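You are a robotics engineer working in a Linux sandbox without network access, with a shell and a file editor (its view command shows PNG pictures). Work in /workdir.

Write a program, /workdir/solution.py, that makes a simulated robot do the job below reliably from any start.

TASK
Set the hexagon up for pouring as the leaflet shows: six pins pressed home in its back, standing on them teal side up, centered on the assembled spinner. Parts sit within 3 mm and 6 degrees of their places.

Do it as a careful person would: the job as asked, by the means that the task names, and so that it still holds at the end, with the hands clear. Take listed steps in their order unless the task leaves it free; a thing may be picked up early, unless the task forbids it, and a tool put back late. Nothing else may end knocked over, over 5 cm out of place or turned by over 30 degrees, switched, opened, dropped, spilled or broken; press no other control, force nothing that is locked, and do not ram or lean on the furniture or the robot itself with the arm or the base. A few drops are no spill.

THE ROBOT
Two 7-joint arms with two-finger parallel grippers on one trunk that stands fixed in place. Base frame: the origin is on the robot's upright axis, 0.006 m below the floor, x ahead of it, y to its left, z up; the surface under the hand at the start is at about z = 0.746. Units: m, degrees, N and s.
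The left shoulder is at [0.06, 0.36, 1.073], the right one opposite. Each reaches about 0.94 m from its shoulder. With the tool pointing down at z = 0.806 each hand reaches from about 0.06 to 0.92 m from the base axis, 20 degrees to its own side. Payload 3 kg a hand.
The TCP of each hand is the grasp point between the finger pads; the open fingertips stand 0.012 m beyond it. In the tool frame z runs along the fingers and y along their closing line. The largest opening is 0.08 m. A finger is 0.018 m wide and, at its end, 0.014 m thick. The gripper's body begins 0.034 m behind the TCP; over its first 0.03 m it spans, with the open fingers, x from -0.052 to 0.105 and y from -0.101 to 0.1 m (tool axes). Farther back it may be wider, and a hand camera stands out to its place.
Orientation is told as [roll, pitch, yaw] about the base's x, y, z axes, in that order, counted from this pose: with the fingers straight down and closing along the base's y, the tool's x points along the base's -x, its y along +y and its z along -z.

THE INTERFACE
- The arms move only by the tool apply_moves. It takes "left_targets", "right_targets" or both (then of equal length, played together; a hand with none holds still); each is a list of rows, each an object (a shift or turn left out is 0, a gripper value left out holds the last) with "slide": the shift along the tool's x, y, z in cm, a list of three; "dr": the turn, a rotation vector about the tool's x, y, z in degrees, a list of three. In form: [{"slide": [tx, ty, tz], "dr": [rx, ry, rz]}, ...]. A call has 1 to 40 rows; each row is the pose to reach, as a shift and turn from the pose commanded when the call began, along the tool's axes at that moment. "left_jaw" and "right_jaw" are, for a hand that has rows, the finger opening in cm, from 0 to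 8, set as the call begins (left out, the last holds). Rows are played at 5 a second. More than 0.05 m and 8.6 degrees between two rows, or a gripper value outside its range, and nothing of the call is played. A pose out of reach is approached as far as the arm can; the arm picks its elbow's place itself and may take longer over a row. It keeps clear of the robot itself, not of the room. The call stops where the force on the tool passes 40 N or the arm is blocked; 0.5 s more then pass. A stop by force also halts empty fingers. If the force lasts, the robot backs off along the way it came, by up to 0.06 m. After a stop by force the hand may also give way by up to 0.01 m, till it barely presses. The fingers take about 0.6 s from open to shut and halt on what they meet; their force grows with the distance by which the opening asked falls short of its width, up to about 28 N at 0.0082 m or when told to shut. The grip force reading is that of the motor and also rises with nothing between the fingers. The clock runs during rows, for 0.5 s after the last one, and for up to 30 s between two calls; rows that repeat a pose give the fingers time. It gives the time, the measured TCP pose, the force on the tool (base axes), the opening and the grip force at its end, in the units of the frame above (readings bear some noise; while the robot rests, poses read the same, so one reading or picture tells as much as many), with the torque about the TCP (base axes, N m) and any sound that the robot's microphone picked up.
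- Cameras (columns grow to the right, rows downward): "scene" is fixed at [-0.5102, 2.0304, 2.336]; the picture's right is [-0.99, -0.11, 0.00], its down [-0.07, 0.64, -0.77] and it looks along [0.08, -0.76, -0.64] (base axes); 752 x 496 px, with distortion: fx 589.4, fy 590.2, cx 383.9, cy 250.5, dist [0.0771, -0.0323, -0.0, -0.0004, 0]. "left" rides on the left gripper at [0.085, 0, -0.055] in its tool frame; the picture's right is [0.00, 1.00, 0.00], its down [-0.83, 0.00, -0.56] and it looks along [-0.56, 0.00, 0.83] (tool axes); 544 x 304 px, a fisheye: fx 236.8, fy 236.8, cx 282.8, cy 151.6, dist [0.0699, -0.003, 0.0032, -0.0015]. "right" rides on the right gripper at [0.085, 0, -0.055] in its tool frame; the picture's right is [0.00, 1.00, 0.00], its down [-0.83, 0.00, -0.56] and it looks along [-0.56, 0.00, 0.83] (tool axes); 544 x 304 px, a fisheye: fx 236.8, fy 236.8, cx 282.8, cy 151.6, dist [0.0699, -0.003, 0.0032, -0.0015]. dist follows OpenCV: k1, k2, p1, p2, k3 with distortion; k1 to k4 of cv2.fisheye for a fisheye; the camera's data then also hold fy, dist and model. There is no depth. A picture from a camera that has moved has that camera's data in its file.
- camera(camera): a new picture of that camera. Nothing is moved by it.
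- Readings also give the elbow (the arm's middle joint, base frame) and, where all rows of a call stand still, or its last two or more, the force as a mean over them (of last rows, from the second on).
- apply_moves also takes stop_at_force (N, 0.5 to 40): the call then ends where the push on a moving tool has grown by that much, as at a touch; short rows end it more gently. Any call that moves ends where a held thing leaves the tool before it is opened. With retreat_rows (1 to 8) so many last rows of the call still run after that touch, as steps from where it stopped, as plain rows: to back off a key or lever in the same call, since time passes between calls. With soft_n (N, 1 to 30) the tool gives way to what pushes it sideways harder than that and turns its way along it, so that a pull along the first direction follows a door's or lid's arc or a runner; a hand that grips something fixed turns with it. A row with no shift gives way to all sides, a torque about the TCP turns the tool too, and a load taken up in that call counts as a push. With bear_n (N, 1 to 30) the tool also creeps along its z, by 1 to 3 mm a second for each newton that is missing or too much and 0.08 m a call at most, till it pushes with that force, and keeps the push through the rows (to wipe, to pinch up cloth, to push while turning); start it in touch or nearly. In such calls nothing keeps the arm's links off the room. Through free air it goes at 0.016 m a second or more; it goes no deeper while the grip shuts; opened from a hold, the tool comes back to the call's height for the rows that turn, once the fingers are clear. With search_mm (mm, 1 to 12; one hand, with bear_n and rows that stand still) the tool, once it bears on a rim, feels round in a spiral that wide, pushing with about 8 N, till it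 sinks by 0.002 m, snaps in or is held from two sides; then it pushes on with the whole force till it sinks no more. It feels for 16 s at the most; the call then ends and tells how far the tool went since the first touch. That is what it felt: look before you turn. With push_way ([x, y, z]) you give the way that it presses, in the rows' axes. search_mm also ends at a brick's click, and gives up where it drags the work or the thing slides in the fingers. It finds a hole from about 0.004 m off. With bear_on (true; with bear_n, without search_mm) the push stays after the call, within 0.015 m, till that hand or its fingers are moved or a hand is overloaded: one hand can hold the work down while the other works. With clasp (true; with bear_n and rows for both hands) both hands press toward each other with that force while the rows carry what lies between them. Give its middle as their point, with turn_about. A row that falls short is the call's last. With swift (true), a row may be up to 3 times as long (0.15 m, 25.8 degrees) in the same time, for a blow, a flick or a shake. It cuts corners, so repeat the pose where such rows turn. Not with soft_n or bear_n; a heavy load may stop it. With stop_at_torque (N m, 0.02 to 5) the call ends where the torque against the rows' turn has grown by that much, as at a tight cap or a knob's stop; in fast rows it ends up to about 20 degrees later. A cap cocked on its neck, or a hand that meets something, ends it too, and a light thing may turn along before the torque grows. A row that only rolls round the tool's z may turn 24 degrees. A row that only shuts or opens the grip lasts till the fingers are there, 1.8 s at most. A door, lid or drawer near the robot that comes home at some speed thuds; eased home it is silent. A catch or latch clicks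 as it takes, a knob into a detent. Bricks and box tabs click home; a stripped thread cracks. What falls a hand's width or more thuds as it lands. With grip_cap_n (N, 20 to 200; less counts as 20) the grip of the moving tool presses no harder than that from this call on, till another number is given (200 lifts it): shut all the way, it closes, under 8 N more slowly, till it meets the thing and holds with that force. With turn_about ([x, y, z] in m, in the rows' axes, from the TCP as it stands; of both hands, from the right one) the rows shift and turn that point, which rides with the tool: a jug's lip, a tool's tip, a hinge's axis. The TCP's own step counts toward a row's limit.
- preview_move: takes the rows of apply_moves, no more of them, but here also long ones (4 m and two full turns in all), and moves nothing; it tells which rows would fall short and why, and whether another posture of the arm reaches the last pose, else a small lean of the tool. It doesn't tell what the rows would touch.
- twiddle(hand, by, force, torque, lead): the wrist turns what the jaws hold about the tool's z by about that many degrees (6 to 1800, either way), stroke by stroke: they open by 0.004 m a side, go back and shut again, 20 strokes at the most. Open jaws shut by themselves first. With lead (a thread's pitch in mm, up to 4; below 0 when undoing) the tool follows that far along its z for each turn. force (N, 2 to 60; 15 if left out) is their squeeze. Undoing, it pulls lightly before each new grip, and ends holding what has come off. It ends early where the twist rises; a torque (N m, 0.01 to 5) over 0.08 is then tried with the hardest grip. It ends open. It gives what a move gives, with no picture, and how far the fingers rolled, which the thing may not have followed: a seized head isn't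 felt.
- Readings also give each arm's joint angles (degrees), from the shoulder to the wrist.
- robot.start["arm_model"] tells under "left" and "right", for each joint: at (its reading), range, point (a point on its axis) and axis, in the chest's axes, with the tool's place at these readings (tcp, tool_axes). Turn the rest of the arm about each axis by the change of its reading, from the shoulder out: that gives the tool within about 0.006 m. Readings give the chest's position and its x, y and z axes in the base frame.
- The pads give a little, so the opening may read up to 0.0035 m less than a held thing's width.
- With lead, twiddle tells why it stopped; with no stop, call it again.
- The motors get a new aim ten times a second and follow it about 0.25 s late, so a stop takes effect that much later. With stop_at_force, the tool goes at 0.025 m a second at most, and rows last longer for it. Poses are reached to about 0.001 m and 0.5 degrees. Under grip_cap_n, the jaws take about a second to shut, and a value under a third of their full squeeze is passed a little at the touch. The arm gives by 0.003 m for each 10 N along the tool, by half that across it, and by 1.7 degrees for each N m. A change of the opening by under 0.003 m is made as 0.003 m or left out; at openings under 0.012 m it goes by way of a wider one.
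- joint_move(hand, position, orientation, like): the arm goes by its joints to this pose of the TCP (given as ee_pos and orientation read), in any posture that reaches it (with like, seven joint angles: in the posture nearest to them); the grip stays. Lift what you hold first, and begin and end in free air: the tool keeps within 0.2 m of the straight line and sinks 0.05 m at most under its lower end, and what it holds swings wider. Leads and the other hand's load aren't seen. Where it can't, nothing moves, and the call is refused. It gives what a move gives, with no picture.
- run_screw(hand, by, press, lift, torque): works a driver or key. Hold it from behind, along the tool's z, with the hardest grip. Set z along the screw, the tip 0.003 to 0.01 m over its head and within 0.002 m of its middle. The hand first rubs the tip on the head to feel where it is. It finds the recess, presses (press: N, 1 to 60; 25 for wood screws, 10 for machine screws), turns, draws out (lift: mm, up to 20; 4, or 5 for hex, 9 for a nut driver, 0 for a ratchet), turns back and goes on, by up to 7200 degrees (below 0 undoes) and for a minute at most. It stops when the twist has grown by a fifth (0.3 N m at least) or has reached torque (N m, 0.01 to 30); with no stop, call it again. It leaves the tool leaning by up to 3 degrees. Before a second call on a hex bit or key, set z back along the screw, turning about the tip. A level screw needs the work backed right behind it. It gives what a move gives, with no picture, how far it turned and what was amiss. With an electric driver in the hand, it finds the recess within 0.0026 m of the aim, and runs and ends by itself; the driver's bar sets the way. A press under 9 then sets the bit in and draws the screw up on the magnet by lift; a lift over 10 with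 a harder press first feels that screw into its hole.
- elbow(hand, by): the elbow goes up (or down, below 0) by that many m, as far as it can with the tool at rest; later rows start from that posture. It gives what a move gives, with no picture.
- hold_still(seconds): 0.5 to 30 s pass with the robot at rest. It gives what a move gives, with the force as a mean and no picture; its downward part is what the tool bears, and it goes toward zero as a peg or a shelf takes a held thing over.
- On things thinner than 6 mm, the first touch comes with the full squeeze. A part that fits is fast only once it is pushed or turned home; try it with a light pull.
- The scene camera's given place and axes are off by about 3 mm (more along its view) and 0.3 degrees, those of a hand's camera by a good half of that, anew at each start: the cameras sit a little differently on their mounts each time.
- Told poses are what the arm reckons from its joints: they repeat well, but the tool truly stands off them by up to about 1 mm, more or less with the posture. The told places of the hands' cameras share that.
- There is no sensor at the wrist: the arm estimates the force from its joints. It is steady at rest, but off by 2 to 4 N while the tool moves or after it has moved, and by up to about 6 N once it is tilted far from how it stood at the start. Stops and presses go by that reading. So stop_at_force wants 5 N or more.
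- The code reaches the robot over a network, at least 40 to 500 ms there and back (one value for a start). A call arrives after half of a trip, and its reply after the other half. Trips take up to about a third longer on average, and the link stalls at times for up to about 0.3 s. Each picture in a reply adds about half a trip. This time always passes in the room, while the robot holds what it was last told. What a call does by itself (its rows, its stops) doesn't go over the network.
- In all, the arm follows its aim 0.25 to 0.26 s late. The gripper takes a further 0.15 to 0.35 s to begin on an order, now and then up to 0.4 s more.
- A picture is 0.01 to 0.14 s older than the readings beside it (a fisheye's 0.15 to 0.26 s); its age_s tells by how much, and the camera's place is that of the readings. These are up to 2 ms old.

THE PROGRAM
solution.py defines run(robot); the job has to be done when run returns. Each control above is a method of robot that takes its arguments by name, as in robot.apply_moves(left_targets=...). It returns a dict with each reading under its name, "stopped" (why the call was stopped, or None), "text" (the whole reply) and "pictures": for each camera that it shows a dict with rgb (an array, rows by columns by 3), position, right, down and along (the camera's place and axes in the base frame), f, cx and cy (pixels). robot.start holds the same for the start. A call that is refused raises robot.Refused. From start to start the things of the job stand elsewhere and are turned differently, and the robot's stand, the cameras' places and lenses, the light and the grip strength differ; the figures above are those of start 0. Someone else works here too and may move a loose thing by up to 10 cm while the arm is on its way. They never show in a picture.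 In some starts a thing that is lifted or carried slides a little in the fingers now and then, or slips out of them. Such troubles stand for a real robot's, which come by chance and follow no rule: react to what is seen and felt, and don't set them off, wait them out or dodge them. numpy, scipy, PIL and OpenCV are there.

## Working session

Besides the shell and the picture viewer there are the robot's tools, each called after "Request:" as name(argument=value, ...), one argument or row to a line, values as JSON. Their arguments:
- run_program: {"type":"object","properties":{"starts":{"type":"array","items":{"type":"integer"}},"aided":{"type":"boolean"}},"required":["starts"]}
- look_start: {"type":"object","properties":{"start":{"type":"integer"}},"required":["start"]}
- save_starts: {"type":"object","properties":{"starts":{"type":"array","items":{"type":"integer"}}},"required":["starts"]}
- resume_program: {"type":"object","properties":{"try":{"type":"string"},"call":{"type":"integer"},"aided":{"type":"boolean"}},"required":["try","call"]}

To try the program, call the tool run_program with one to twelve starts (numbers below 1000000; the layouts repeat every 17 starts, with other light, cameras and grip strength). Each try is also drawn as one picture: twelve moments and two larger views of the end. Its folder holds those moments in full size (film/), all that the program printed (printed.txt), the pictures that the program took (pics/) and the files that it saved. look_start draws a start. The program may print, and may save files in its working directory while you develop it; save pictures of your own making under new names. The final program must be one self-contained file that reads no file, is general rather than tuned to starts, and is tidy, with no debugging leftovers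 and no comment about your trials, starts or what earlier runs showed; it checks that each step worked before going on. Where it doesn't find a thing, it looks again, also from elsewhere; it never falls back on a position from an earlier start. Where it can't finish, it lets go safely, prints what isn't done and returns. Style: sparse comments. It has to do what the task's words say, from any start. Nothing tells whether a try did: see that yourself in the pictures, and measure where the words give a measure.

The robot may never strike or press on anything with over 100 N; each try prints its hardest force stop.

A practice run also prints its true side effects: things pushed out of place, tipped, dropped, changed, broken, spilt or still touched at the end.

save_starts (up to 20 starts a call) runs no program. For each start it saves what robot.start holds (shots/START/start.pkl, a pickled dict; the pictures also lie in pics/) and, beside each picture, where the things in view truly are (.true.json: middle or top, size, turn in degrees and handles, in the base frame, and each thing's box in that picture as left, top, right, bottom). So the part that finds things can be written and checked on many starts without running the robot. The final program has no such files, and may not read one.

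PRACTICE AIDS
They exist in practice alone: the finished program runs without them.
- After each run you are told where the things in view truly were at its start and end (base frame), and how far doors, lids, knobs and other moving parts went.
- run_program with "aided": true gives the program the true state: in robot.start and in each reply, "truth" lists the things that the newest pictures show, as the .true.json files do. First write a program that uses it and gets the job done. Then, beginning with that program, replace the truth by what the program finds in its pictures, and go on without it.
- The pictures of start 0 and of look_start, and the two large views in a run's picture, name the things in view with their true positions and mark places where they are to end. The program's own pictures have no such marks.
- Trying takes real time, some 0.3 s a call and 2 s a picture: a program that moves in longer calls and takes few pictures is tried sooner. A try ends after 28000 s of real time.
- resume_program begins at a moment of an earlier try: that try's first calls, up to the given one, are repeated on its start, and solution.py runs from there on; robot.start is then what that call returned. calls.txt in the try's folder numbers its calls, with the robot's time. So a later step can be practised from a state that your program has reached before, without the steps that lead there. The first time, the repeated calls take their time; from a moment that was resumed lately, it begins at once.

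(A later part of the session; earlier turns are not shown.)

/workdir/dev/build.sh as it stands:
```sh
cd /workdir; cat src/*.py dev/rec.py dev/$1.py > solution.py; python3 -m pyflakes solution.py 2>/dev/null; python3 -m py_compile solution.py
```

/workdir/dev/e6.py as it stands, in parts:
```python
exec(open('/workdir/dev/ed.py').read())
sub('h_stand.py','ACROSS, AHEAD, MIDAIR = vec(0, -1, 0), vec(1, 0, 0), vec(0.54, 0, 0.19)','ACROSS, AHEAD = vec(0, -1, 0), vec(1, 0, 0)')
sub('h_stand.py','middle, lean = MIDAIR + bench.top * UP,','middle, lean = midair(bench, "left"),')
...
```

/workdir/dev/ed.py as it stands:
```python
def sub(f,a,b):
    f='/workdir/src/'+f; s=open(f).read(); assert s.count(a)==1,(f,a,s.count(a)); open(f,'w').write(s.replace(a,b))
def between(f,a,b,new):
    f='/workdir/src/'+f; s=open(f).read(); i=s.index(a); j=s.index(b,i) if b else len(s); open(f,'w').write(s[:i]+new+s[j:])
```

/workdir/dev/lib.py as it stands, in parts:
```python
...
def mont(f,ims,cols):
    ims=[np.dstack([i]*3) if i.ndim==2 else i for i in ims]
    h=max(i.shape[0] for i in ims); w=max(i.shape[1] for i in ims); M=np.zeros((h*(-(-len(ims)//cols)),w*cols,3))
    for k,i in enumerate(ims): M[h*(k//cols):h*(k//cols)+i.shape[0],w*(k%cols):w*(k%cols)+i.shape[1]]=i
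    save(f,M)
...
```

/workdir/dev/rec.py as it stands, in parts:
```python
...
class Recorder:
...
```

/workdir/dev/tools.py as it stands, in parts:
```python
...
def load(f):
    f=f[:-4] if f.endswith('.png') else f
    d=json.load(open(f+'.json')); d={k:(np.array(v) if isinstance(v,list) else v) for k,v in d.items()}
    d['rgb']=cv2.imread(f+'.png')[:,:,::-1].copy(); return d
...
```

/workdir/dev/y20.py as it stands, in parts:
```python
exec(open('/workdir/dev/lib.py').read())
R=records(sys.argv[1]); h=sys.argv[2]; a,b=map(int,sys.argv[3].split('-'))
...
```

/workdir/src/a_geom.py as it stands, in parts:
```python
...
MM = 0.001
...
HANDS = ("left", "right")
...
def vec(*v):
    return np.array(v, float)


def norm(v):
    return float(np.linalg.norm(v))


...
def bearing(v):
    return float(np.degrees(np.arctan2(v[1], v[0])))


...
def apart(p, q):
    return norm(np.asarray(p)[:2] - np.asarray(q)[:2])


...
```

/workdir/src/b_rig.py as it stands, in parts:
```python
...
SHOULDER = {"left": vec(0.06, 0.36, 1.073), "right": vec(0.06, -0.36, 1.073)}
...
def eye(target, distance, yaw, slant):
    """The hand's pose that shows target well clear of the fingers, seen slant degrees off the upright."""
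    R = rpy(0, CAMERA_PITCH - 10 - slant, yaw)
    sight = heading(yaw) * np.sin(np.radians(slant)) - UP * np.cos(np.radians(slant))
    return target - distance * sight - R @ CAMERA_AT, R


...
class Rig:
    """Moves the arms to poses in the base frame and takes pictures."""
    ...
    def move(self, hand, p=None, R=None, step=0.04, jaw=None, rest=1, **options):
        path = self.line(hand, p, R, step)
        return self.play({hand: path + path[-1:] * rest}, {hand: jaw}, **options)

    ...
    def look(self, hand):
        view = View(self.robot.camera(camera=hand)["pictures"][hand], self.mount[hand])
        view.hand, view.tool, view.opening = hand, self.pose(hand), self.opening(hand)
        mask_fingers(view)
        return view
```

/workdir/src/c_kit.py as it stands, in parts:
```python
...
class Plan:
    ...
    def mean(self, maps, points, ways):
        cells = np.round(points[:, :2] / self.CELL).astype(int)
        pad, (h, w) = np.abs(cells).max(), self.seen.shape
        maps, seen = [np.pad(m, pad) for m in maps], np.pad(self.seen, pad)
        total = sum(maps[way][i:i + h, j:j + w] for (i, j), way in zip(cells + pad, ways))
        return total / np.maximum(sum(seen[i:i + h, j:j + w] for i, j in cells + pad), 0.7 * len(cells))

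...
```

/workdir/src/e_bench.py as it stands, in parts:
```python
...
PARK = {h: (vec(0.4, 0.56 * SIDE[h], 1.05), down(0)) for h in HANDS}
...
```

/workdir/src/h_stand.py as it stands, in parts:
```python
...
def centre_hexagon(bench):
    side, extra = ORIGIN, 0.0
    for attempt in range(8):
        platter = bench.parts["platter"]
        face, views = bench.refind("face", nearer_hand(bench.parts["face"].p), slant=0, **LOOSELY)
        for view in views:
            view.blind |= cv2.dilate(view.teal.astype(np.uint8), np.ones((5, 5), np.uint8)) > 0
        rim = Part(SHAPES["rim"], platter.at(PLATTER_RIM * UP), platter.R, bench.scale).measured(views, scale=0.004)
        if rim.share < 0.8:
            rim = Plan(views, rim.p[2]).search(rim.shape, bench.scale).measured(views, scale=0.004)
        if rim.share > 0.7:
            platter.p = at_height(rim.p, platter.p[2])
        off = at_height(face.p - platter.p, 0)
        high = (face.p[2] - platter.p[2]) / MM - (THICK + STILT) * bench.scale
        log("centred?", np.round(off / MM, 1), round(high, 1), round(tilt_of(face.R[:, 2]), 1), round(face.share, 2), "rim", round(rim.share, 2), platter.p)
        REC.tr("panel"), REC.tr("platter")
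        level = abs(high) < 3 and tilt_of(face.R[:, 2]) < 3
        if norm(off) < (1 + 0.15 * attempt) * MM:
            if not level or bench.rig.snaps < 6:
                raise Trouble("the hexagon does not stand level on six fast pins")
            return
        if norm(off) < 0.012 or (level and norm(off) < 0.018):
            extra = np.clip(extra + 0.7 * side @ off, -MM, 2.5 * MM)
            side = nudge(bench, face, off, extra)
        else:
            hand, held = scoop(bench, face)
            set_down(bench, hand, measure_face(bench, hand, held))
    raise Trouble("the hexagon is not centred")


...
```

Request:
run_program(
  starts=[1012,1013,1014,1015,1016,1017,1018,1019,1020,1021,1022,1023],
)

```text
start 1012: the program ran to its end; ended at 970 s after 497 calls; force stops 0; side effects: none; picture: runs/063_start1012/film.png
truly, at the start (base frame, m): spinner foot middle [0.734, 0.122, 0.773], turned 175.0 degrees; small turntable disc middle [0.558, 0.147, 0.774], turned -21.0 degrees; round drip platter middle [0.741, 0.32, 0.774], turned -96.0 degrees; small hexagon panel middle [0.717, -0.235, 0.762], turned 14.0 degrees; jumbo pin middle [0.568, 0.016, 0.76], turned -26.0 degrees; jumbo pin middle [0.69, -0.045, 0.76], turned -30.0 degrees; jumbo pin middle [0.482, -0.16, 0.758], turned -169.0 degrees; jumbo pin middle [0.553, -0.232, 0.76], turned -179.0 degrees; jumbo pin middle [0.496, -0.25, 0.76], turned -119.0 degrees; jumbo pin middle [0.562, -0.276, 0.76], turned -165.0 degrees; spinner kit board middle [0.674, 0.038, 0.76], turned -96.0 degrees
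truly, at the end (base frame, m): spinner foot middle [0.735, 0.123, 0.773], turned 175.0 degrees; round drip platter middle [0.735, 0.123, 0.806], turned -97.0 degrees; small hexagon panel middle [0.735, 0.123, 0.827], turned 82.0 degrees; jumbo pin middle [0.661, 0.094, 0.816], turned -4.0 degrees; jumbo pin middle [0.724, 0.044, 0.815], turned 76.0 degrees

start 1013: the program ran to its end; ended at 994 s after 473 calls; force stops 0; side effects: none; picture: runs/063_start1013/film.png
truly, at the start (base frame, m): spinner foot middle [0.687, 0.17, 0.776], turned -5.0 degrees; small turntable disc middle [0.503, 0.355, 0.776], turned -78.0 degrees; round drip platter middle [0.605, 0.522, 0.777], turned -78.0 degrees; small hexagon panel middle [0.759, -0.093, 0.764], turned -1.0 degrees; jumbo pin middle [0.553, 0.143, 0.763], turned -137.0 degrees; jumbo pin middle [0.616, 0.048, 0.763], turned 2.0 degrees; jumbo pin middle [0.507, -0.011, 0.756], turned 166.0 degrees; jumbo pin middle [0.599, -0.045, 0.763], turned -80.0 degrees; jumbo pin middle [0.606, -0.097, 0.763], turned -171.0 degrees; jumbo pin middle [0.563, -0.169, 0.763], turned -13.0 degrees; spinner kit board middle [0.628, 0.234, 0.763], turned -78.0 degrees
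truly, at the end (base frame, m): spinner foot middle [0.688, 0.17, 0.776], turned -5.0 degrees; round drip platter middle [0.689, 0.171, 0.808], turned -81.0 degrees; small hexagon panel middle [0.689, 0.171, 0.83], turned -96.0 degrees; jumbo pin middle [0.616, 0.139, 0.819], turned 121.0 degrees; jumbo pin middle [0.681, 0.092, 0.818], turned 133.0 degrees

start 1014: the program ran to its end; ended at 1019 s after 478 calls; force stops 0; side effects: none; picture: runs/063_start1014/film.png
truly, at the start (base frame, m): spinner foot middle [0.54, -0.068, 0.769], turned 79.0 degrees; small turntable disc middle [0.435, 0.127, 0.77], turned -84.0 degrees; round drip platter middle [0.56, 0.292, 0.77], turned -84.0 degrees; small hexagon panel middle [0.612, -0.271, 0.757], turned -84.0 degrees; jumbo pin middle [0.38, -0.136, 0.753], turned -178.0 degrees; jumbo pin middle [0.451, -0.223, 0.764], turned 96.0 degrees; jumbo pin middle [0.426, -0.242, 0.755], turned -90.0 degrees; jumbo pin middle [0.499, -0.262, 0.755], turned -101.0 degrees; jumbo pin middle [0.488, -0.34, 0.755], turned 76.0 degrees; jumbo pin middle [0.565, -0.391, 0.755], turned -86.0 degrees; spinner leaflet middle [0.876, -0.015, 0.874], turned -96.0 degrees; spinner kit board middle [0.552, -0.012, 0.756], turned -84.0 degrees; rumpled yellow t-shirt middle [0.674, 0.549, 0.777], its own corners (two of the hem, then the upper outer ends) [[0.669, 0.628, 0.743], [0.685, 0.557, 0.743], [0.586, 0.495, 0.742], [0.753, 0.61, 0.742]], the middle of its top edge [0.668, 0.466, 0.746], 19% lying open
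truly, at the end (base frame, m): spinner foot middle [0.541, -0.068, 0.769], turned 79.0 degrees; round drip platter middle [0.541, -0.068, 0.803], turned -82.0 degrees; small hexagon panel middle [0.541, -0.068, 0.826], turned 178.0 degrees; jumbo pin middle [0.58, -0.141, 0.814], turned -39.0 degrees; jumbo pin middle [0.497, -0.139, 0.814], turned -1.0 degrees; jumbo pin middle [0.457, -0.065, 0.814], turned 65.0 degrees; rumpled yellow t-shirt middle [0.674, 0.549, 0.777], its own corners (two of the hem, then the upper outer ends) [[0.669, 0.628, 0.743], [0.685, 0.557, 0.743], [0.586, 0.495, 0.742], [0.753, 0.61, 0.742]], the middle of its top edge [0.668, 0.466, 0.746], 19% lying open
While pressing the six pins home: the left hand was stopped: stopped in row 3 (left hand): the held thing left the tool; the commanded pose is now the measured one

start 1015: the program ran to its end; ended at 961 s after 488 calls; force stops 0; side effects: none; picture: runs/063_start1015/film.png
truly, at the start (base frame, m): spinner foot middle [0.672, -0.059, 0.775], turned -119.0 degrees; small turntable disc middle [0.511, 0.006, 0.776], turned 93.0 degrees; round drip platter middle [0.72, 0.276, 0.776], turned -98.0 degrees; small hexagon panel middle [0.648, -0.383, 0.763], turned 85.0 degrees; jumbo pin middle [0.479, 0.142, 0.759], turned 71.0 degrees; jumbo pin middle [0.658, -0.238, 0.761], turned 20.0 degrees; jumbo pin middle [0.514, -0.242, 0.761], turned 14.0 degrees; jumbo pin middle [0.524, -0.273, 0.761], turned 81.0 degrees; jumbo pin middle [0.474, -0.33, 0.77], turned 82.0 degrees; jumbo pin middle [0.449, -0.322, 0.761], turned -152.0 degrees; spinner kit board middle [0.64, -0.025, 0.761], turned -98.0 degrees
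truly, at the end (base frame, m): spinner foot middle [0.672, -0.059, 0.775], turned -119.0 degrees; round drip platter middle [0.671, -0.058, 0.81], turned -97.0 degrees; small hexagon panel middle [0.67, -0.057, 0.834], turned 65.0 degrees; jumbo pin middle [0.585, -0.065, 0.821], turned 90.0 degrees; jumbo pin middle [0.635, -0.135, 0.821], turned 63.0 degrees

start 1016: the program ran to its end; ended at 899 s after 501 calls; force stops 0; side effects: none; picture: runs/063_start1016/film.png
truly, at the start (base frame, m): spinner foot middle [0.632, 0.137, 0.77], turned -84.0 degrees; small turntable disc middle [0.506, 0.333, 0.771], turned -84.0 degrees; round drip platter middle [0.634, 0.502, 0.771], turned -84.0 degrees; small hexagon panel middle [0.732, -0.051, 0.758], turned -1.0 degrees; jumbo pin middle [0.447, 0.085, 0.748], turned -156.0 degrees; jumbo pin middle [0.519, 0.052, 0.756], turned -7.0 degrees; jumbo pin middle [0.485, -0.061, 0.756], turned -15.0 degrees; jumbo pin middle [0.502, -0.106, 0.756], turned -33.0 degrees; jumbo pin middle [0.537, -0.144, 0.765], turned 96.0 degrees; jumbo pin middle [0.571, -0.164, 0.756], turned -60.0 degrees; spinner kit board middle [0.626, 0.191, 0.756], turned -84.0 degrees
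truly, at the end (base frame, m): spinner foot middle [0.633, 0.137, 0.77], turned -84.0 degrees; round drip platter middle [0.633, 0.138, 0.805], turned -82.0 degrees; small hexagon panel middle [0.634, 0.138, 0.829], turned 139.0 degrees; jumbo pin middle [0.699, 0.082, 0.816], turned -68.0 degrees; jumbo pin middle [0.553, 0.11, 0.816], turned 60.0 degrees; jumbo pin middle [0.618, 0.054, 0.816], turned 51.0 degrees

start 1017: the program ran to its end; ended at 1487 s after 647 calls; force stops 1, the hardest at 40 N; side effects: none; picture: runs/063_start1017/film.png
truly, at the start (base frame, m): spinner foot middle [0.684, 0.138, 0.763], turned -83.0 degrees; small turntable disc middle [0.521, 0.066, 0.763], turned -38.0 degrees; round drip platter middle [0.649, 0.431, 0.764], turned -83.0 degrees; small hexagon panel middle [0.789, -0.162, 0.751], turned 15.0 degrees; jumbo pin middle [0.726, 0.022, 0.749], turned -14.0 degrees; jumbo pin middle [0.507, -0.074, 0.747], turned -162.0 degrees; jumbo pin middle [0.556, -0.112, 0.757], turned 97.0 degrees; jumbo pin middle [0.602, -0.14, 0.749], turned -109.0 degrees; jumbo pin middle [0.55, -0.229, 0.749], turned 172.0 degrees; jumbo pin middle [0.612, -0.247, 0.749], turned -84.0 degrees; spinner kit board middle [0.646, 0.134, 0.749], turned -83.0 degrees
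truly, at the end (base frame, m): spinner foot middle [0.685, 0.138, 0.763], turned -83.0 degrees; round drip platter middle [0.685, 0.138, 0.796], turned -83.0 degrees; small hexagon panel middle [0.685, 0.139, 0.818], turned 119.0 degrees; jumbo pin middle [0.603, 0.141, 0.807], turned -35.0 degrees; jumbo pin middle [0.643, 0.069, 0.806], turned 23.0 degrees; jumbo pin middle [0.724, 0.067, 0.806], turned 55.0 degrees
While pressing the six pins home: the pin did not go into its hole
While standing the hexagon on the platter's middle: the right hand was stopped: stopped in row 7 (right hand): the held thing left the tool; the commanded pose is now the measured one
While standing the hexagon on the platter's middle: the left hand was stopped: stopped in row 16 (left hand): the held thing left the tool; the commanded pose is now the measured one

start 1018: the program ran to its end; ended at 978 s after 493 calls; force stops 0; side effects: none; picture: runs/063_start1018/film.png
truly, at the start (base frame, m): spinner foot middle [0.575, 0.201, 0.771], turned 11.0 degrees; small turntable disc middle [0.4, 0.29, 0.772], turned -84.0 degrees; round drip platter middle [0.519, 0.45, 0.772], turned -84.0 degrees; small hexagon panel middle [0.569, -0.066, 0.759], turned 31.0 degrees; jumbo pin middle [0.314, 0.208, 0.75], turned -107.0 degrees; jumbo pin middle [0.387, 0.133, 0.758], turned 26.0 degrees; jumbo pin middle [0.406, -0.111, 0.758], turned 7.0 degrees; jumbo pin middle [0.396, -0.143, 0.758], turned 67.0 degrees; jumbo pin middle [0.415, -0.189, 0.758], turned 153.0 degrees; jumbo pin middle [0.491, -0.252, 0.758], turned 113.0 degrees; spinner kit board middle [0.514, 0.157, 0.758], turned -84.0 degrees
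truly, at the end (base frame, m): spinner foot middle [0.575, 0.201, 0.771], turned 11.0 degrees; round drip platter middle [0.576, 0.2, 0.804], turned -113.0 degrees; small hexagon panel middle [0.576, 0.2, 0.826], turned 143.0 degrees; jumbo pin middle [0.586, 0.28, 0.814], turned -71.0 degrees; jumbo pin middle [0.512, 0.248, 0.814], turned -174.0 degrees; jumbo pin middle [0.567, 0.12, 0.814], turned -6.0 degrees; jumbo pin middle [0.641, 0.151, 0.814], turned 118.0 degrees; jumbo pin middle [0.502, 0.168, 0.814], turned 110.0 degrees; rumpled yellow t-shirt middle [0.628, 0.723, 0.78], its own corners (two of the hem, then the upper outer ends) [[0.62, 0.802, 0.745], [0.638, 0.732, 0.746], [0.542, 0.666, 0.745], [0.705, 0.787, 0.745]], the middle of its top edge [0.625, 0.64, 0.749], 19% lying open
While pressing the six pins home: the left hand was stopped: stopped in row 10 (left hand): the held thing left the tool; the commanded pose is now the measured one

start 1019: the program ran to its end; ended at 857 s after 448 calls; force stops 0; side effects: none; picture: runs/063_start1019/film.png
truly, at the start (base frame, m): spinner foot middle [0.37, 0.121, 0.767], turned 108.0 degrees; small turntable disc middle [0.345, 0.303, 0.768], turned -74.0 degrees; round drip platter middle [0.437, 0.484, 0.768], turned -74.0 degrees; small hexagon panel middle [0.667, -0.035, 0.755], turned 18.0 degrees; jumbo pin middle [0.324, 0.199, 0.754], turned 104.0 degrees; jumbo pin middle [0.495, 0.099, 0.754], turned -97.0 degrees; jumbo pin middle [0.399, -0.072, 0.754], turned -156.0 degrees; jumbo pin middle [0.482, -0.083, 0.754], turned -132.0 degrees; jumbo pin middle [0.454, -0.145, 0.762], turned 106.0 degrees; jumbo pin middle [0.551, -0.189, 0.754], turned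 -44.0 degrees; spinner kit board middle [0.483, 0.188, 0.754], turned -74.0 degrees
truly, at the end (base frame, m): spinner foot middle [0.37, 0.121, 0.767], turned 108.0 degrees; round drip platter middle [0.371, 0.121, 0.801], turned -132.0 degrees; small hexagon panel middle [0.371, 0.122, 0.824], turned 122.0 degrees; jumbo pin middle [0.415, 0.052, 0.811], turned 52.0 degrees; rumpled yellow t-shirt middle [0.518, 0.783, 0.776], its own corners (two of the hem, then the upper outer ends) [[0.499, 0.86, 0.741], [0.527, 0.793, 0.741], [0.441, 0.714, 0.741], [0.585, 0.857, 0.741]], the middle of its top edge [0.527, 0.7, 0.744], 19% lying open

start 1020: the program ran to its end; ended at 983 s after 489 calls; force stops 0; side effects: none; picture: runs/063_start1020/film.png
truly, at the start (base frame, m): spinner foot middle [0.563, 0.016, 0.774], turned -97.0 degrees; small turntable disc middle [0.417, 0.054, 0.775], turned 82.0 degrees; round drip platter middle [0.599, 0.313, 0.775], turned -97.0 degrees; small hexagon panel middle [0.549, -0.219, 0.762], turned -150.0 degrees; jumbo pin middle [0.337, -0.096, 0.753], turned 180.0 degrees; jumbo pin middle [0.328, -0.141, 0.753], turned -95.0 degrees; jumbo pin middle [0.376, -0.2, 0.769], turned 83.0 degrees; jumbo pin middle [0.341, -0.234, 0.761], turned 128.0 degrees; jumbo pin middle [0.383, -0.323, 0.761], turned -145.0 degrees; jumbo pin middle [0.414, -0.373, 0.761], turned -145.0 degrees; spinner kit board middle [0.524, 0.021, 0.761], turned -97.0 degrees; spinner leaflet middle [0.91, -0.017, 0.879], turned -117.0 degrees
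truly, at the end (base frame, m): spinner foot middle [0.564, 0.016, 0.774], turned -97.0 degrees; round drip platter middle [0.565, 0.016, 0.808], turned -97.0 degrees; small hexagon panel middle [0.565, 0.016, 0.831], turned -115.0 degrees; jumbo pin middle [0.613, -0.051, 0.818], turned 5.0 degrees; jumbo pin middle [0.53, -0.059, 0.818], turned 29.0 degrees; jumbo pin middle [0.482, 0.008, 0.818], turned 21.0 degrees

start 1021: the program ran to its end; ended at 1227 s after 642 calls; force stops 0; side effects: none; picture: runs/063_start1021/film.png
truly, at the start (base frame, m): spinner foot middle [0.532, 0.108, 0.757], turned 16.0 degrees; small turntable disc middle [0.473, 0.274, 0.758], turned -83.0 degrees; round drip platter middle [0.591, 0.435, 0.758], turned -83.0 degrees; small hexagon panel middle [0.735, -0.141, 0.746], turned -8.0 degrees; jumbo pin middle [0.437, -0.031, 0.737], turned 158.0 degrees; jumbo pin middle [0.539, -0.065, 0.744], turned 100.0 degrees; jumbo pin middle [0.473, -0.11, 0.744], turned 143.0 degrees; jumbo pin middle [0.532, -0.136, 0.744], turned 130.0 degrees; jumbo pin middle [0.555, -0.192, 0.744], turned 87.0 degrees; jumbo pin middle [0.504, -0.257, 0.744], turned 26.0 degrees; spinner kit board middle [0.588, 0.142, 0.744], turned -83.0 degrees
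truly, at the end (base frame, m): spinner foot middle [0.533, 0.108, 0.757], turned 16.0 degrees; round drip platter middle [0.533, 0.109, 0.79], turned -83.0 degrees; small hexagon panel middle [0.533, 0.11, 0.812], turned -169.0 degrees; jumbo pin middle [0.585, 0.049, 0.8], turned 139.0 degrees; jumbo pin middle [0.454, 0.096, 0.8], turned -151.0 degrees; jumbo pin middle [0.506, 0.034, 0.8], turned 58.0 degrees; rumpled yellow t-shirt middle [0.698, 0.709, 0.766], its own corners (two of the hem, then the upper outer ends) [[0.69, 0.788, 0.732], [0.708, 0.718, 0.732], [0.612, 0.651, 0.731], [0.775, 0.773, 0.731]], the middle of its top edge [0.695, 0.626, 0.735], 19% lying open
While pressing the six pins home: the right hand was stopped: stopped in row 5 (right hand): the held thing left the tool; the commanded pose is now the measured one
While pressing the six pins home: the pin has slid in the fingers
While standing the hexagon on the platter's middle: the left hand was stopped: stopped in row 10 (left hand): the held thing left the tool; the commanded pose is now the measured one

start 1022: the program ran to its end; ended at 763 s after 408 calls; force stops 0; side effects: none; picture: runs/063_start1022/film.png
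truly, at the start (base frame, m): spinner foot middle [0.685, 0.051, 0.777], turned -11.0 degrees; small turntable disc middle [0.543, 0.141, 0.778], turned -105.0 degrees; round drip platter middle [0.717, 0.25, 0.778], turned -105.0 degrees; small hexagon panel middle [0.633, -0.282, 0.765], turned -116.0 degrees; jumbo pin middle [0.56, -0.081, 0.764], turned 172.0 degrees; jumbo pin middle [0.436, -0.19, 0.772], turned 75.0 degrees; jumbo pin middle [0.426, -0.228, 0.772], turned 75.0 degrees; jumbo pin middle [0.416, -0.265, 0.772], turned 75.0 degrees; jumbo pin middle [0.384, -0.281, 0.764], turned 34.0 degrees; jumbo pin middle [0.42, -0.344, 0.764], turned -71.0 degrees; spinner kit board middle [0.603, -0.03, 0.764], turned -105.0 degrees; rumpled yellow t-shirt middle [0.915, 0.457, 0.785], its own corners (two of the hem, then the upper outer ends) [[0.936, 0.533, 0.751], [0.927, 0.461, 0.751], [0.813, 0.435, 0.75], [1.009, 0.488, 0.75]], the middle of its top edge [0.881, 0.38, 0.754], 19% lying open
truly, at the end (base frame, m): spinner foot middle [0.685, 0.051, 0.777], turned -11.0 degrees; small turntable disc middle [0.686, 0.051, 0.801], turned -105.0 degrees; round drip platter middle [0.686, 0.052, 0.811], turned -104.0 degrees; small hexagon panel middle [0.686, 0.051, 0.834], turned -106.0 degrees; jumbo pin middle [0.663, -0.028, 0.822], turned 86.0 degrees; jumbo pin middle [0.605, 0.032, 0.821], turned 108.0 degrees
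truly, parts that move: brown carton right bottom flap turns from 90 (shut) to 0 (open) degrees: -0 at the start, -0 to -0 on the way, -0 at the end; brown carton back bottom flap turns from 90 (shut) to 0 (open) degrees: 0 at the start, 0 to 0 on the way, 0 at the end; brown carton back wall turns from 90 (shut) to 0 (open) degrees: 178 at the start, 178 to 178 on the way, 178 at the end; brown carton front bottom flap turns from 90 (shut) to 0 (open) degrees: 0 at the start, 0 to 0 on the way, 0 at the end; brown carton left bottom flap turns from 90 (shut) to 0 (open) degrees: 0 at the start, 0 to 0 on the way, 0 at the end; brown carton left wall turns from 90 (shut) to 0 (open) degrees: 2 at the start, 2 to 2 on the way, 2 at the end

start 1023: the program ran to its end; ended at 970 s after 482 calls; force stops 0; side effects: none; picture: runs/063_start1023/film.png
truly, at the start (base frame, m): spinner foot middle [0.544, 0.206, 0.77], turned -99.0 degrees; small turntable disc middle [0.336, 0.246, 0.77], turned -170.0 degrees; round drip platter middle [0.452, 0.485, 0.771], turned -76.0 degrees; small hexagon panel middle [0.628, -0.011, 0.758], turned -44.0 degrees; jumbo pin middle [0.435, 0.129, 0.756], turned -124.0 degrees; jumbo pin middle [0.463, -0.026, 0.756], turned -44.0 degrees; jumbo pin middle [0.403, -0.076, 0.756], turned -157.0 degrees; jumbo pin middle [0.436, -0.102, 0.764], turned 104.0 degrees; jumbo pin middle [0.405, -0.129, 0.756], turned 97.0 degrees; jumbo pin middle [0.403, -0.23, 0.748], turned -166.0 degrees; spinner kit board middle [0.486, 0.189, 0.756], turned -76.0 degrees; rumpled yellow t-shirt middle [0.528, 0.752, 0.778], its own corners (two of the hem, then the upper outer ends) [[0.51, 0.83, 0.744], [0.537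, 0.762, 0.744], [0.45, 0.685, 0.743], [0.596, 0.825, 0.743]], the middle of its top edge [0.535, 0.669, 0.747], 19% lying open; spinner leaflet middle [0.858, 0.2, 0.875], turned -78.0 degrees
truly, at the end (base frame, m): spinner foot middle [0.544, 0.206, 0.77], turned -99.0 degrees; round drip platter middle [0.544, 0.207, 0.803], turned -136.0 degrees; small hexagon panel middle [0.544, 0.207, 0.825], turned -157.0 degrees; jumbo pin middle [0.535, 0.126, 0.813], turned 77.0 degrees; jumbo pin middle [0.61, 0.159, 0.813], turned 120.0 degrees; rumpled yellow t-shirt middle [0.528, 0.752, 0.778], its own corners (two of the hem, then the upper outer ends) [[0.51, 0.83, 0.744], [0.537, 0.762, 0.744], [0.45, 0.685, 0.743], [0.596, 0.825, 0.743]], the middle of its top edge [0.535, 0.669, 0.747], 19% lying open
```

View /workdir/runs/063_start1017/film.png

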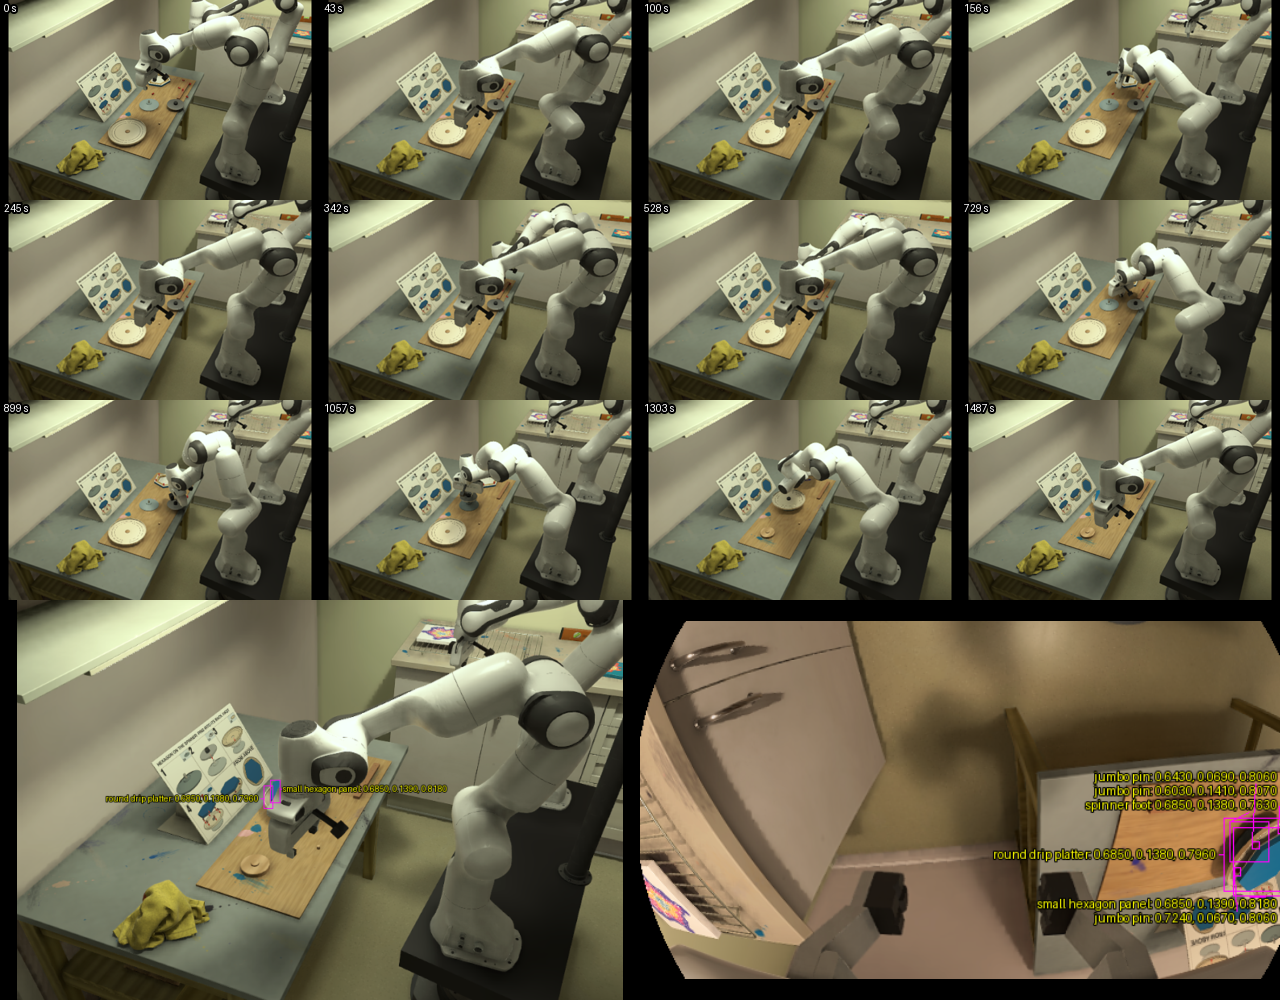

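```bash
cd /workdir && cat > dev/y21.py <<'E'
import glob,pickle,sys,numpy as np,re
np.set_printoptions(suppress=True,precision=2,linewidth=200)
rows=[]
for d in sorted(glob.glob('runs/04[679]_*')+glob.glob('runs/05[145]_*')):
    try: f=open(d+'/rec.pkl','rb')
    except OSError: continue
    L=open(d+'/log.txt').read()
    if 'CHECKPOINT stand_hexagon' not in L: continue
    last={}
    while True:
        try: name,kw,r=pickle.load(f)
        except Exception: break
        if name=='camera' and isinstance(r,dict):
            for t in r.get('truth',[]):
                if 'centre' in t: last[t['name'].split()[-1]]=np.array(t['centre'][:2])*1000
    s=pickle.load(open(d+'/state_stand_hexagon.pkl','rb'))['parts']; e={k:s[k][1][:2]*1000 for k in('face','platter','foot','disc')}
    if all(k in last for k in('panel','platter','foot')):
        rows.append([last['panel']-last['platter'],last['panel']-last['foot'],last['platter']-last['foot'],e['face']-e['platter'],(e['platter']-e['foot'])-(last['platter']-last['foot']),(e['face']-e['platter'])-(last['panel']-last['platter'])])
A=np.array(rows); print(len(A))
for k,n in enumerate(['hex-platter','hex-foot','platter-foot','seen hex-platter','err platter-foot','err hex-platter']):
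    r=np.linalg.norm(A[:,k],axis=1); print(n,'mean',A[:,k].mean(0),'sd',A[:,k].std(0),'top',np.sort(r)[-6:])
E
python3 dev/y21.py 2>&1 | tail -8; sed -n '/^def mount_disc/,$p' src/g_spinner.py
```

```text
70
hex-platter mean [-0.03 -0.01] sd [0.63 0.71] top [1.41 1.41 1.41 1.41 2.24 2.24]
hex-foot mean [0.47 0.41] sd [0.82 0.78] top [2.24 2.24 2.24 2.24 2.24 3.16]
platter-foot mean [0.5  0.43] sd [0.67 0.65] top [1.41 1.41 1.41 1.41 2.24 2.24]
seen hex-platter mean [-0.05 -0.03] sd [0.45 0.52] top [0.96 1.09 1.15 1.19 1.2  1.4 ]
err platter-foot mean [-0.69 -0.33] sd [0.7  0.67] top [1.81 1.82 1.83 2.14 2.14 2.19]
err hex-platter mean [-0.02 -0.01] sd [0.47 0.45] top [0.99 1.02 1.14 1.18 1.46 1.46]
def mount_disc(bench):
    mount(bench, "disc", "foot", knob_grips, 0.046, (0.02, 0.03))


def mount_platter(bench):
    mount(bench, "platter", "disc", rim_grips, 0.014, (0.0015, 0.009))
```

```bash
cd /workdir && sed -i "s/^        rows.append(\(.*\))$/        rows.append(\1)\n        if max(np.linalg.norm(rows[-1][0]),np.linalg.norm(rows[-1][1]))>2.1: print(d,np.array(rows[-1])[[0,1,3]].ravel())/" dev/y21.py && python3 dev/y21.py 2>&1 | grep runs/; ls runs/063_start1015/pics | sort -n | tail -6 | tr '\n' ' '; python3 - <<'E'
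exec(open('/workdir/dev/lib.py').read())
ims=[]
for d in sorted(glob.glob('runs/063_*')):
    f=sorted((f for f in glob.glob(d+'/pics/*.png') if 'scene' not in f),key=lambda f:int(os.path.basename(f).split('_')[0]))[-1]
    im=cv2.resize(cv2.imread(f)[:,:,::-1][:,90:460],None,fx=.9,fy=.9); cv2.putText(im,d[-4:],(5,18),0,0.6,(255,255,0),1); ims.append(im)
mont('m.png',ims,4)
E
```

```text
runs/047_start407 [0.   1.   1.   2.   0.14 1.39]
runs/051_start1009 [ 1.   -2.    2.   -1.    0.61 -0.6 ]
runs/051_start430 [-1.    2.   -1.    3.   -0.81  0.88]
runs/054_start432 [ 1.    1.    2.    1.   -0.02 -0.04]
runs/054_start434 [-1.    1.   -1.    2.   -0.3   1.15]
runs/055_start448 [1.   1.   2.   1.   0.43 0.44]
526_left.json 526_left.png 534_left.json 534_left.png 537_left.json 537_left.png 
```

View /workdir/m.png

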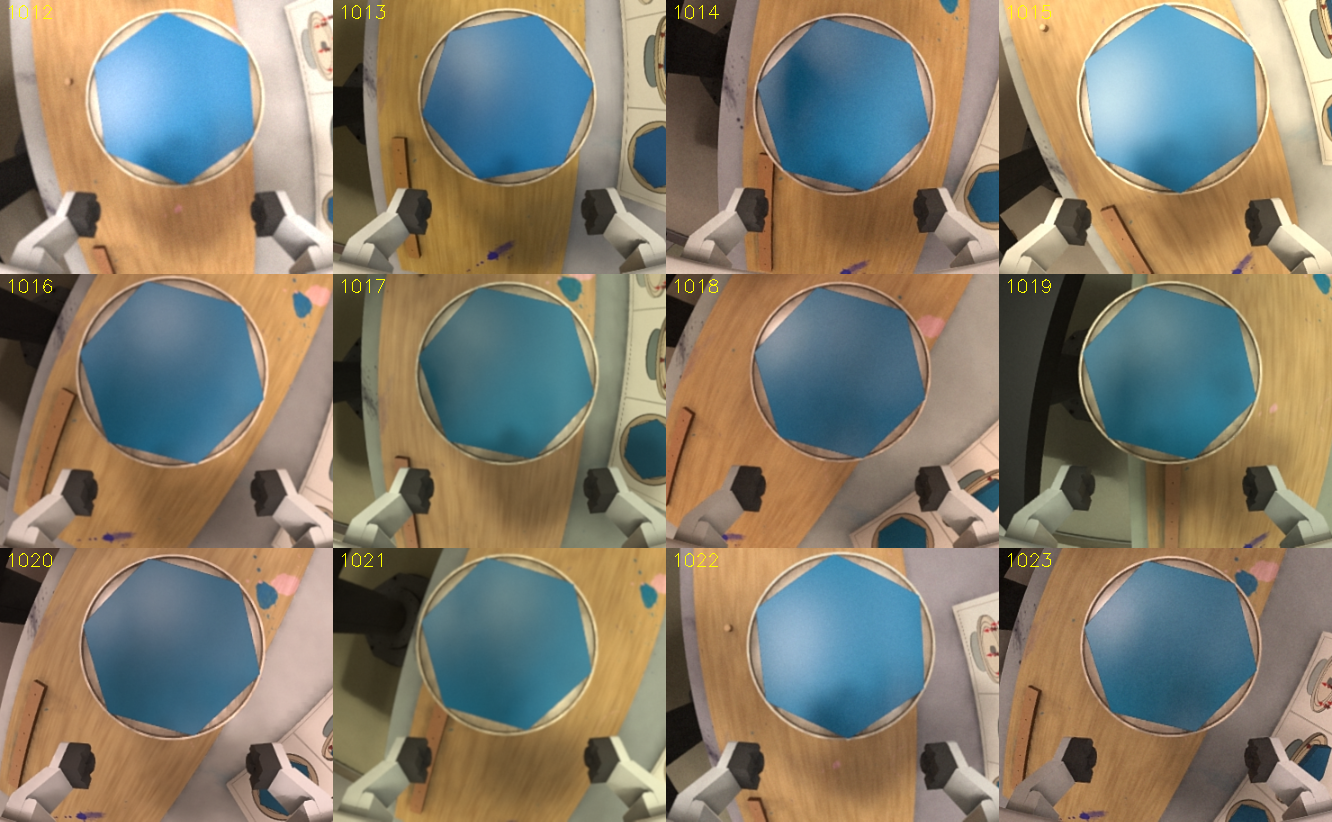

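```bash
cd /workdir && python3 - <<'E'
exec(open('/workdir/dev/ed.py').read())
sub('h_stand.py','(1 + 0.15 * attempt) * MM','(0.7 + 0.03 * attempt ** 2) * MM')
E
cat > dev/ex43.py <<'E'

def run(robot):
    global REC
    REC=Recorder(robot); rig=Rig(REC); T={}
    def note():
        for t in REC.truth:
            if 'centre' in t: T[(t['name'],)+tuple(np.round(np.array(t['centre'])/0.003))]=t
    for hand in HANDS:
        rig.move(hand,*eye(vec(0.6,0.1,0.8),0.35,0,20),rest=2); rig.look(hand); note()
        c=np.array([t for t in T.values() if t['name'].endswith('panel')][0]['centre'])
        for a in (-50,0,50):
            rig.move(hand,*eye(c,0.27,bearing(c-SHOULDER[hand])+a,52),rest=2); rig.look(hand); note()
        rig.move(hand,*PARK[hand])
    REC.camera(camera='scene'); note()
    print('pins (radius mm, bearing, dz mm, tilt):',sorted((round(bearing(np.array(t['centre'])-c)),round(1000*apart(np.array(t['centre']),c)),round(1000*(t['centre'][2]-c[2])),t.get('tilt')) for t in T.values() if t['name'].endswith('pin')))
    print([(t['name'],t.get('tilt')) for t in T.values() if t['name'].endswith(('panel','platter'))])
E
sh dev/build.sh ex43
```

```text
(no output)
```

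Request:
resume_program(
  try="063_start1017",
  call=647,
  aided=true,
)

```text
start 1017: the program ran to its end; ended at 1534 s after 19 calls; force stops 1, the hardest at 40 N; side effects: none; picture: runs/064_start1017/film.png
truly, at the start (base frame, m): spinner foot middle [0.684, 0.138, 0.763], turned -83.0 degrees; small turntable disc middle [0.521, 0.066, 0.763], turned -38.0 degrees; round drip platter middle [0.649, 0.431, 0.764], turned -83.0 degrees; small hexagon panel middle [0.789, -0.162, 0.751], turned 15.0 degrees; jumbo pin middle [0.726, 0.022, 0.749], turned -14.0 degrees; jumbo pin middle [0.507, -0.074, 0.747], turned -162.0 degrees; jumbo pin middle [0.556, -0.112, 0.757], turned 97.0 degrees; jumbo pin middle [0.602, -0.14, 0.749], turned -109.0 degrees; jumbo pin middle [0.55, -0.229, 0.749], turned 172.0 degrees; jumbo pin middle [0.612, -0.247, 0.749], turned -84.0 degrees; spinner kit board middle [0.646, 0.134, 0.749], turned -83.0 degrees
truly, at the end (base frame, m): spinner foot middle [0.685, 0.138, 0.763], turned -83.0 degrees; round drip platter middle [0.685, 0.138, 0.796], turned -83.0 degrees; small hexagon panel middle [0.685, 0.139, 0.818], turned 119.0 degrees; jumbo pin middle [0.603, 0.141, 0.807], turned -35.0 degrees; jumbo pin middle [0.643, 0.069, 0.806], turned 23.0 degrees; jumbo pin middle [0.724, 0.067, 0.806], turned 55.0 degrees
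pins (radius mm, bearing, dz mm, tilt): [(-121, 82, -12, 180), (-62, 82, -12, 180), (-1, 82, -12, 180), (58, 82, -12, 180), (118, 82, -12, 180), (179, 82, -11, 180)]
[('round drip platter', 0), ('small hexagon panel', 180)]
```

Request:
resume_program(
  try="063_start1021",
  call=642,
  aided=true,
)

```text
start 1021: the program ran to its end; ended at 1266 s after 19 calls; force stops 0; side effects: none; picture: runs/065_start1021/film.png
truly, at the start (base frame, m): spinner foot middle [0.532, 0.108, 0.757], turned 16.0 degrees; small turntable disc middle [0.473, 0.274, 0.758], turned -83.0 degrees; round drip platter middle [0.591, 0.435, 0.758], turned -83.0 degrees; small hexagon panel middle [0.735, -0.141, 0.746], turned -8.0 degrees; jumbo pin middle [0.437, -0.031, 0.737], turned 158.0 degrees; jumbo pin middle [0.539, -0.065, 0.744], turned 100.0 degrees; jumbo pin middle [0.473, -0.11, 0.744], turned 143.0 degrees; jumbo pin middle [0.532, -0.136, 0.744], turned 130.0 degrees; jumbo pin middle [0.555, -0.192, 0.744], turned 87.0 degrees; jumbo pin middle [0.504, -0.257, 0.744], turned 26.0 degrees; spinner kit board middle [0.588, 0.142, 0.744], turned -83.0 degrees
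truly, at the end (base frame, m): spinner foot middle [0.533, 0.108, 0.757], turned 16.0 degrees; round drip platter middle [0.533, 0.109, 0.79], turned -83.0 degrees; small hexagon panel middle [0.533, 0.11, 0.812], turned -169.0 degrees; jumbo pin middle [0.585, 0.049, 0.8], turned 139.0 degrees; jumbo pin middle [0.454, 0.096, 0.8], turned -151.0 degrees; jumbo pin middle [0.506, 0.034, 0.8], turned 58.0 degrees; rumpled yellow t-shirt middle [0.698, 0.709, 0.766], its own corners (two of the hem, then the upper outer ends) [[0.69, 0.788, 0.732], [0.708, 0.718, 0.732], [0.612, 0.651, 0.731], [0.775, 0.773, 0.731]], the middle of its top edge [0.695, 0.626, 0.735], 19% lying open
pins (radius mm, bearing, dz mm, tilt): [(-170, 80, -12, 180), (-110, 81, -12, 180), (-50, 80, -12, 180), (11, 80, -11, 180), (70, 81, -12, 180), (131, 82, -12, 180)]
[('round drip platter', 0), ('small hexagon panel', 180)]
```

```bash
cd /workdir && python3 dev/final.py && python3 -c "import solution" && cp solution.py dev/final_v3.py && diff dev/final_v2.py solution.py; grep -n "Recorder\|pickle\|truth\|open(" solution.py; grep -n "#" solution.py | grep -v "# -" ; tail -28 solution.py
```

```text
2123 lines; longest 124 ; over 125: 0
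2058c2058
<         if norm(off) < (1 + 0.15 * attempt) * MM:
---
>         if norm(off) < (0.7 + 0.03 * attempt ** 2) * MM:
416:# Sizes are in mm for a kit of scale 1.
707:            # A shiny face is pale but rosier than wood; so are some stains.
786:    # Most pins lie or stand, so a slanting one has to fit clearly better.
    centre_hexagon(bench)


# ---------------------------------------------------------------- the job

STEPS = {Bench.survey: "finding the parts", set_pins: "pressing the six pins home",
         mount_disc: "setting the disc on the foot", mount_platter: "setting the platter on the disc",
         stand_hexagon: "standing the hexagon on the platter's middle"}


def work(bench, todo):
    while todo and bench.setbacks < 14:
        try:
            todo[0](bench)
            bench.setbacks = 0
            todo.pop(0)
        except (Trouble, bench.rig.robot.Refused) as trouble:
            print(f"While {STEPS[todo[0]]}: {trouble}")
            bench.setbacks += 1
            bench.clear_hands()


def run(robot):
    bench, todo = Bench(robot), list(STEPS)
    work(bench, todo)
    bench.clear_hands()
    if todo:
        print("Not done: " + "; ".join(STEPS[step] for step in todo))
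```

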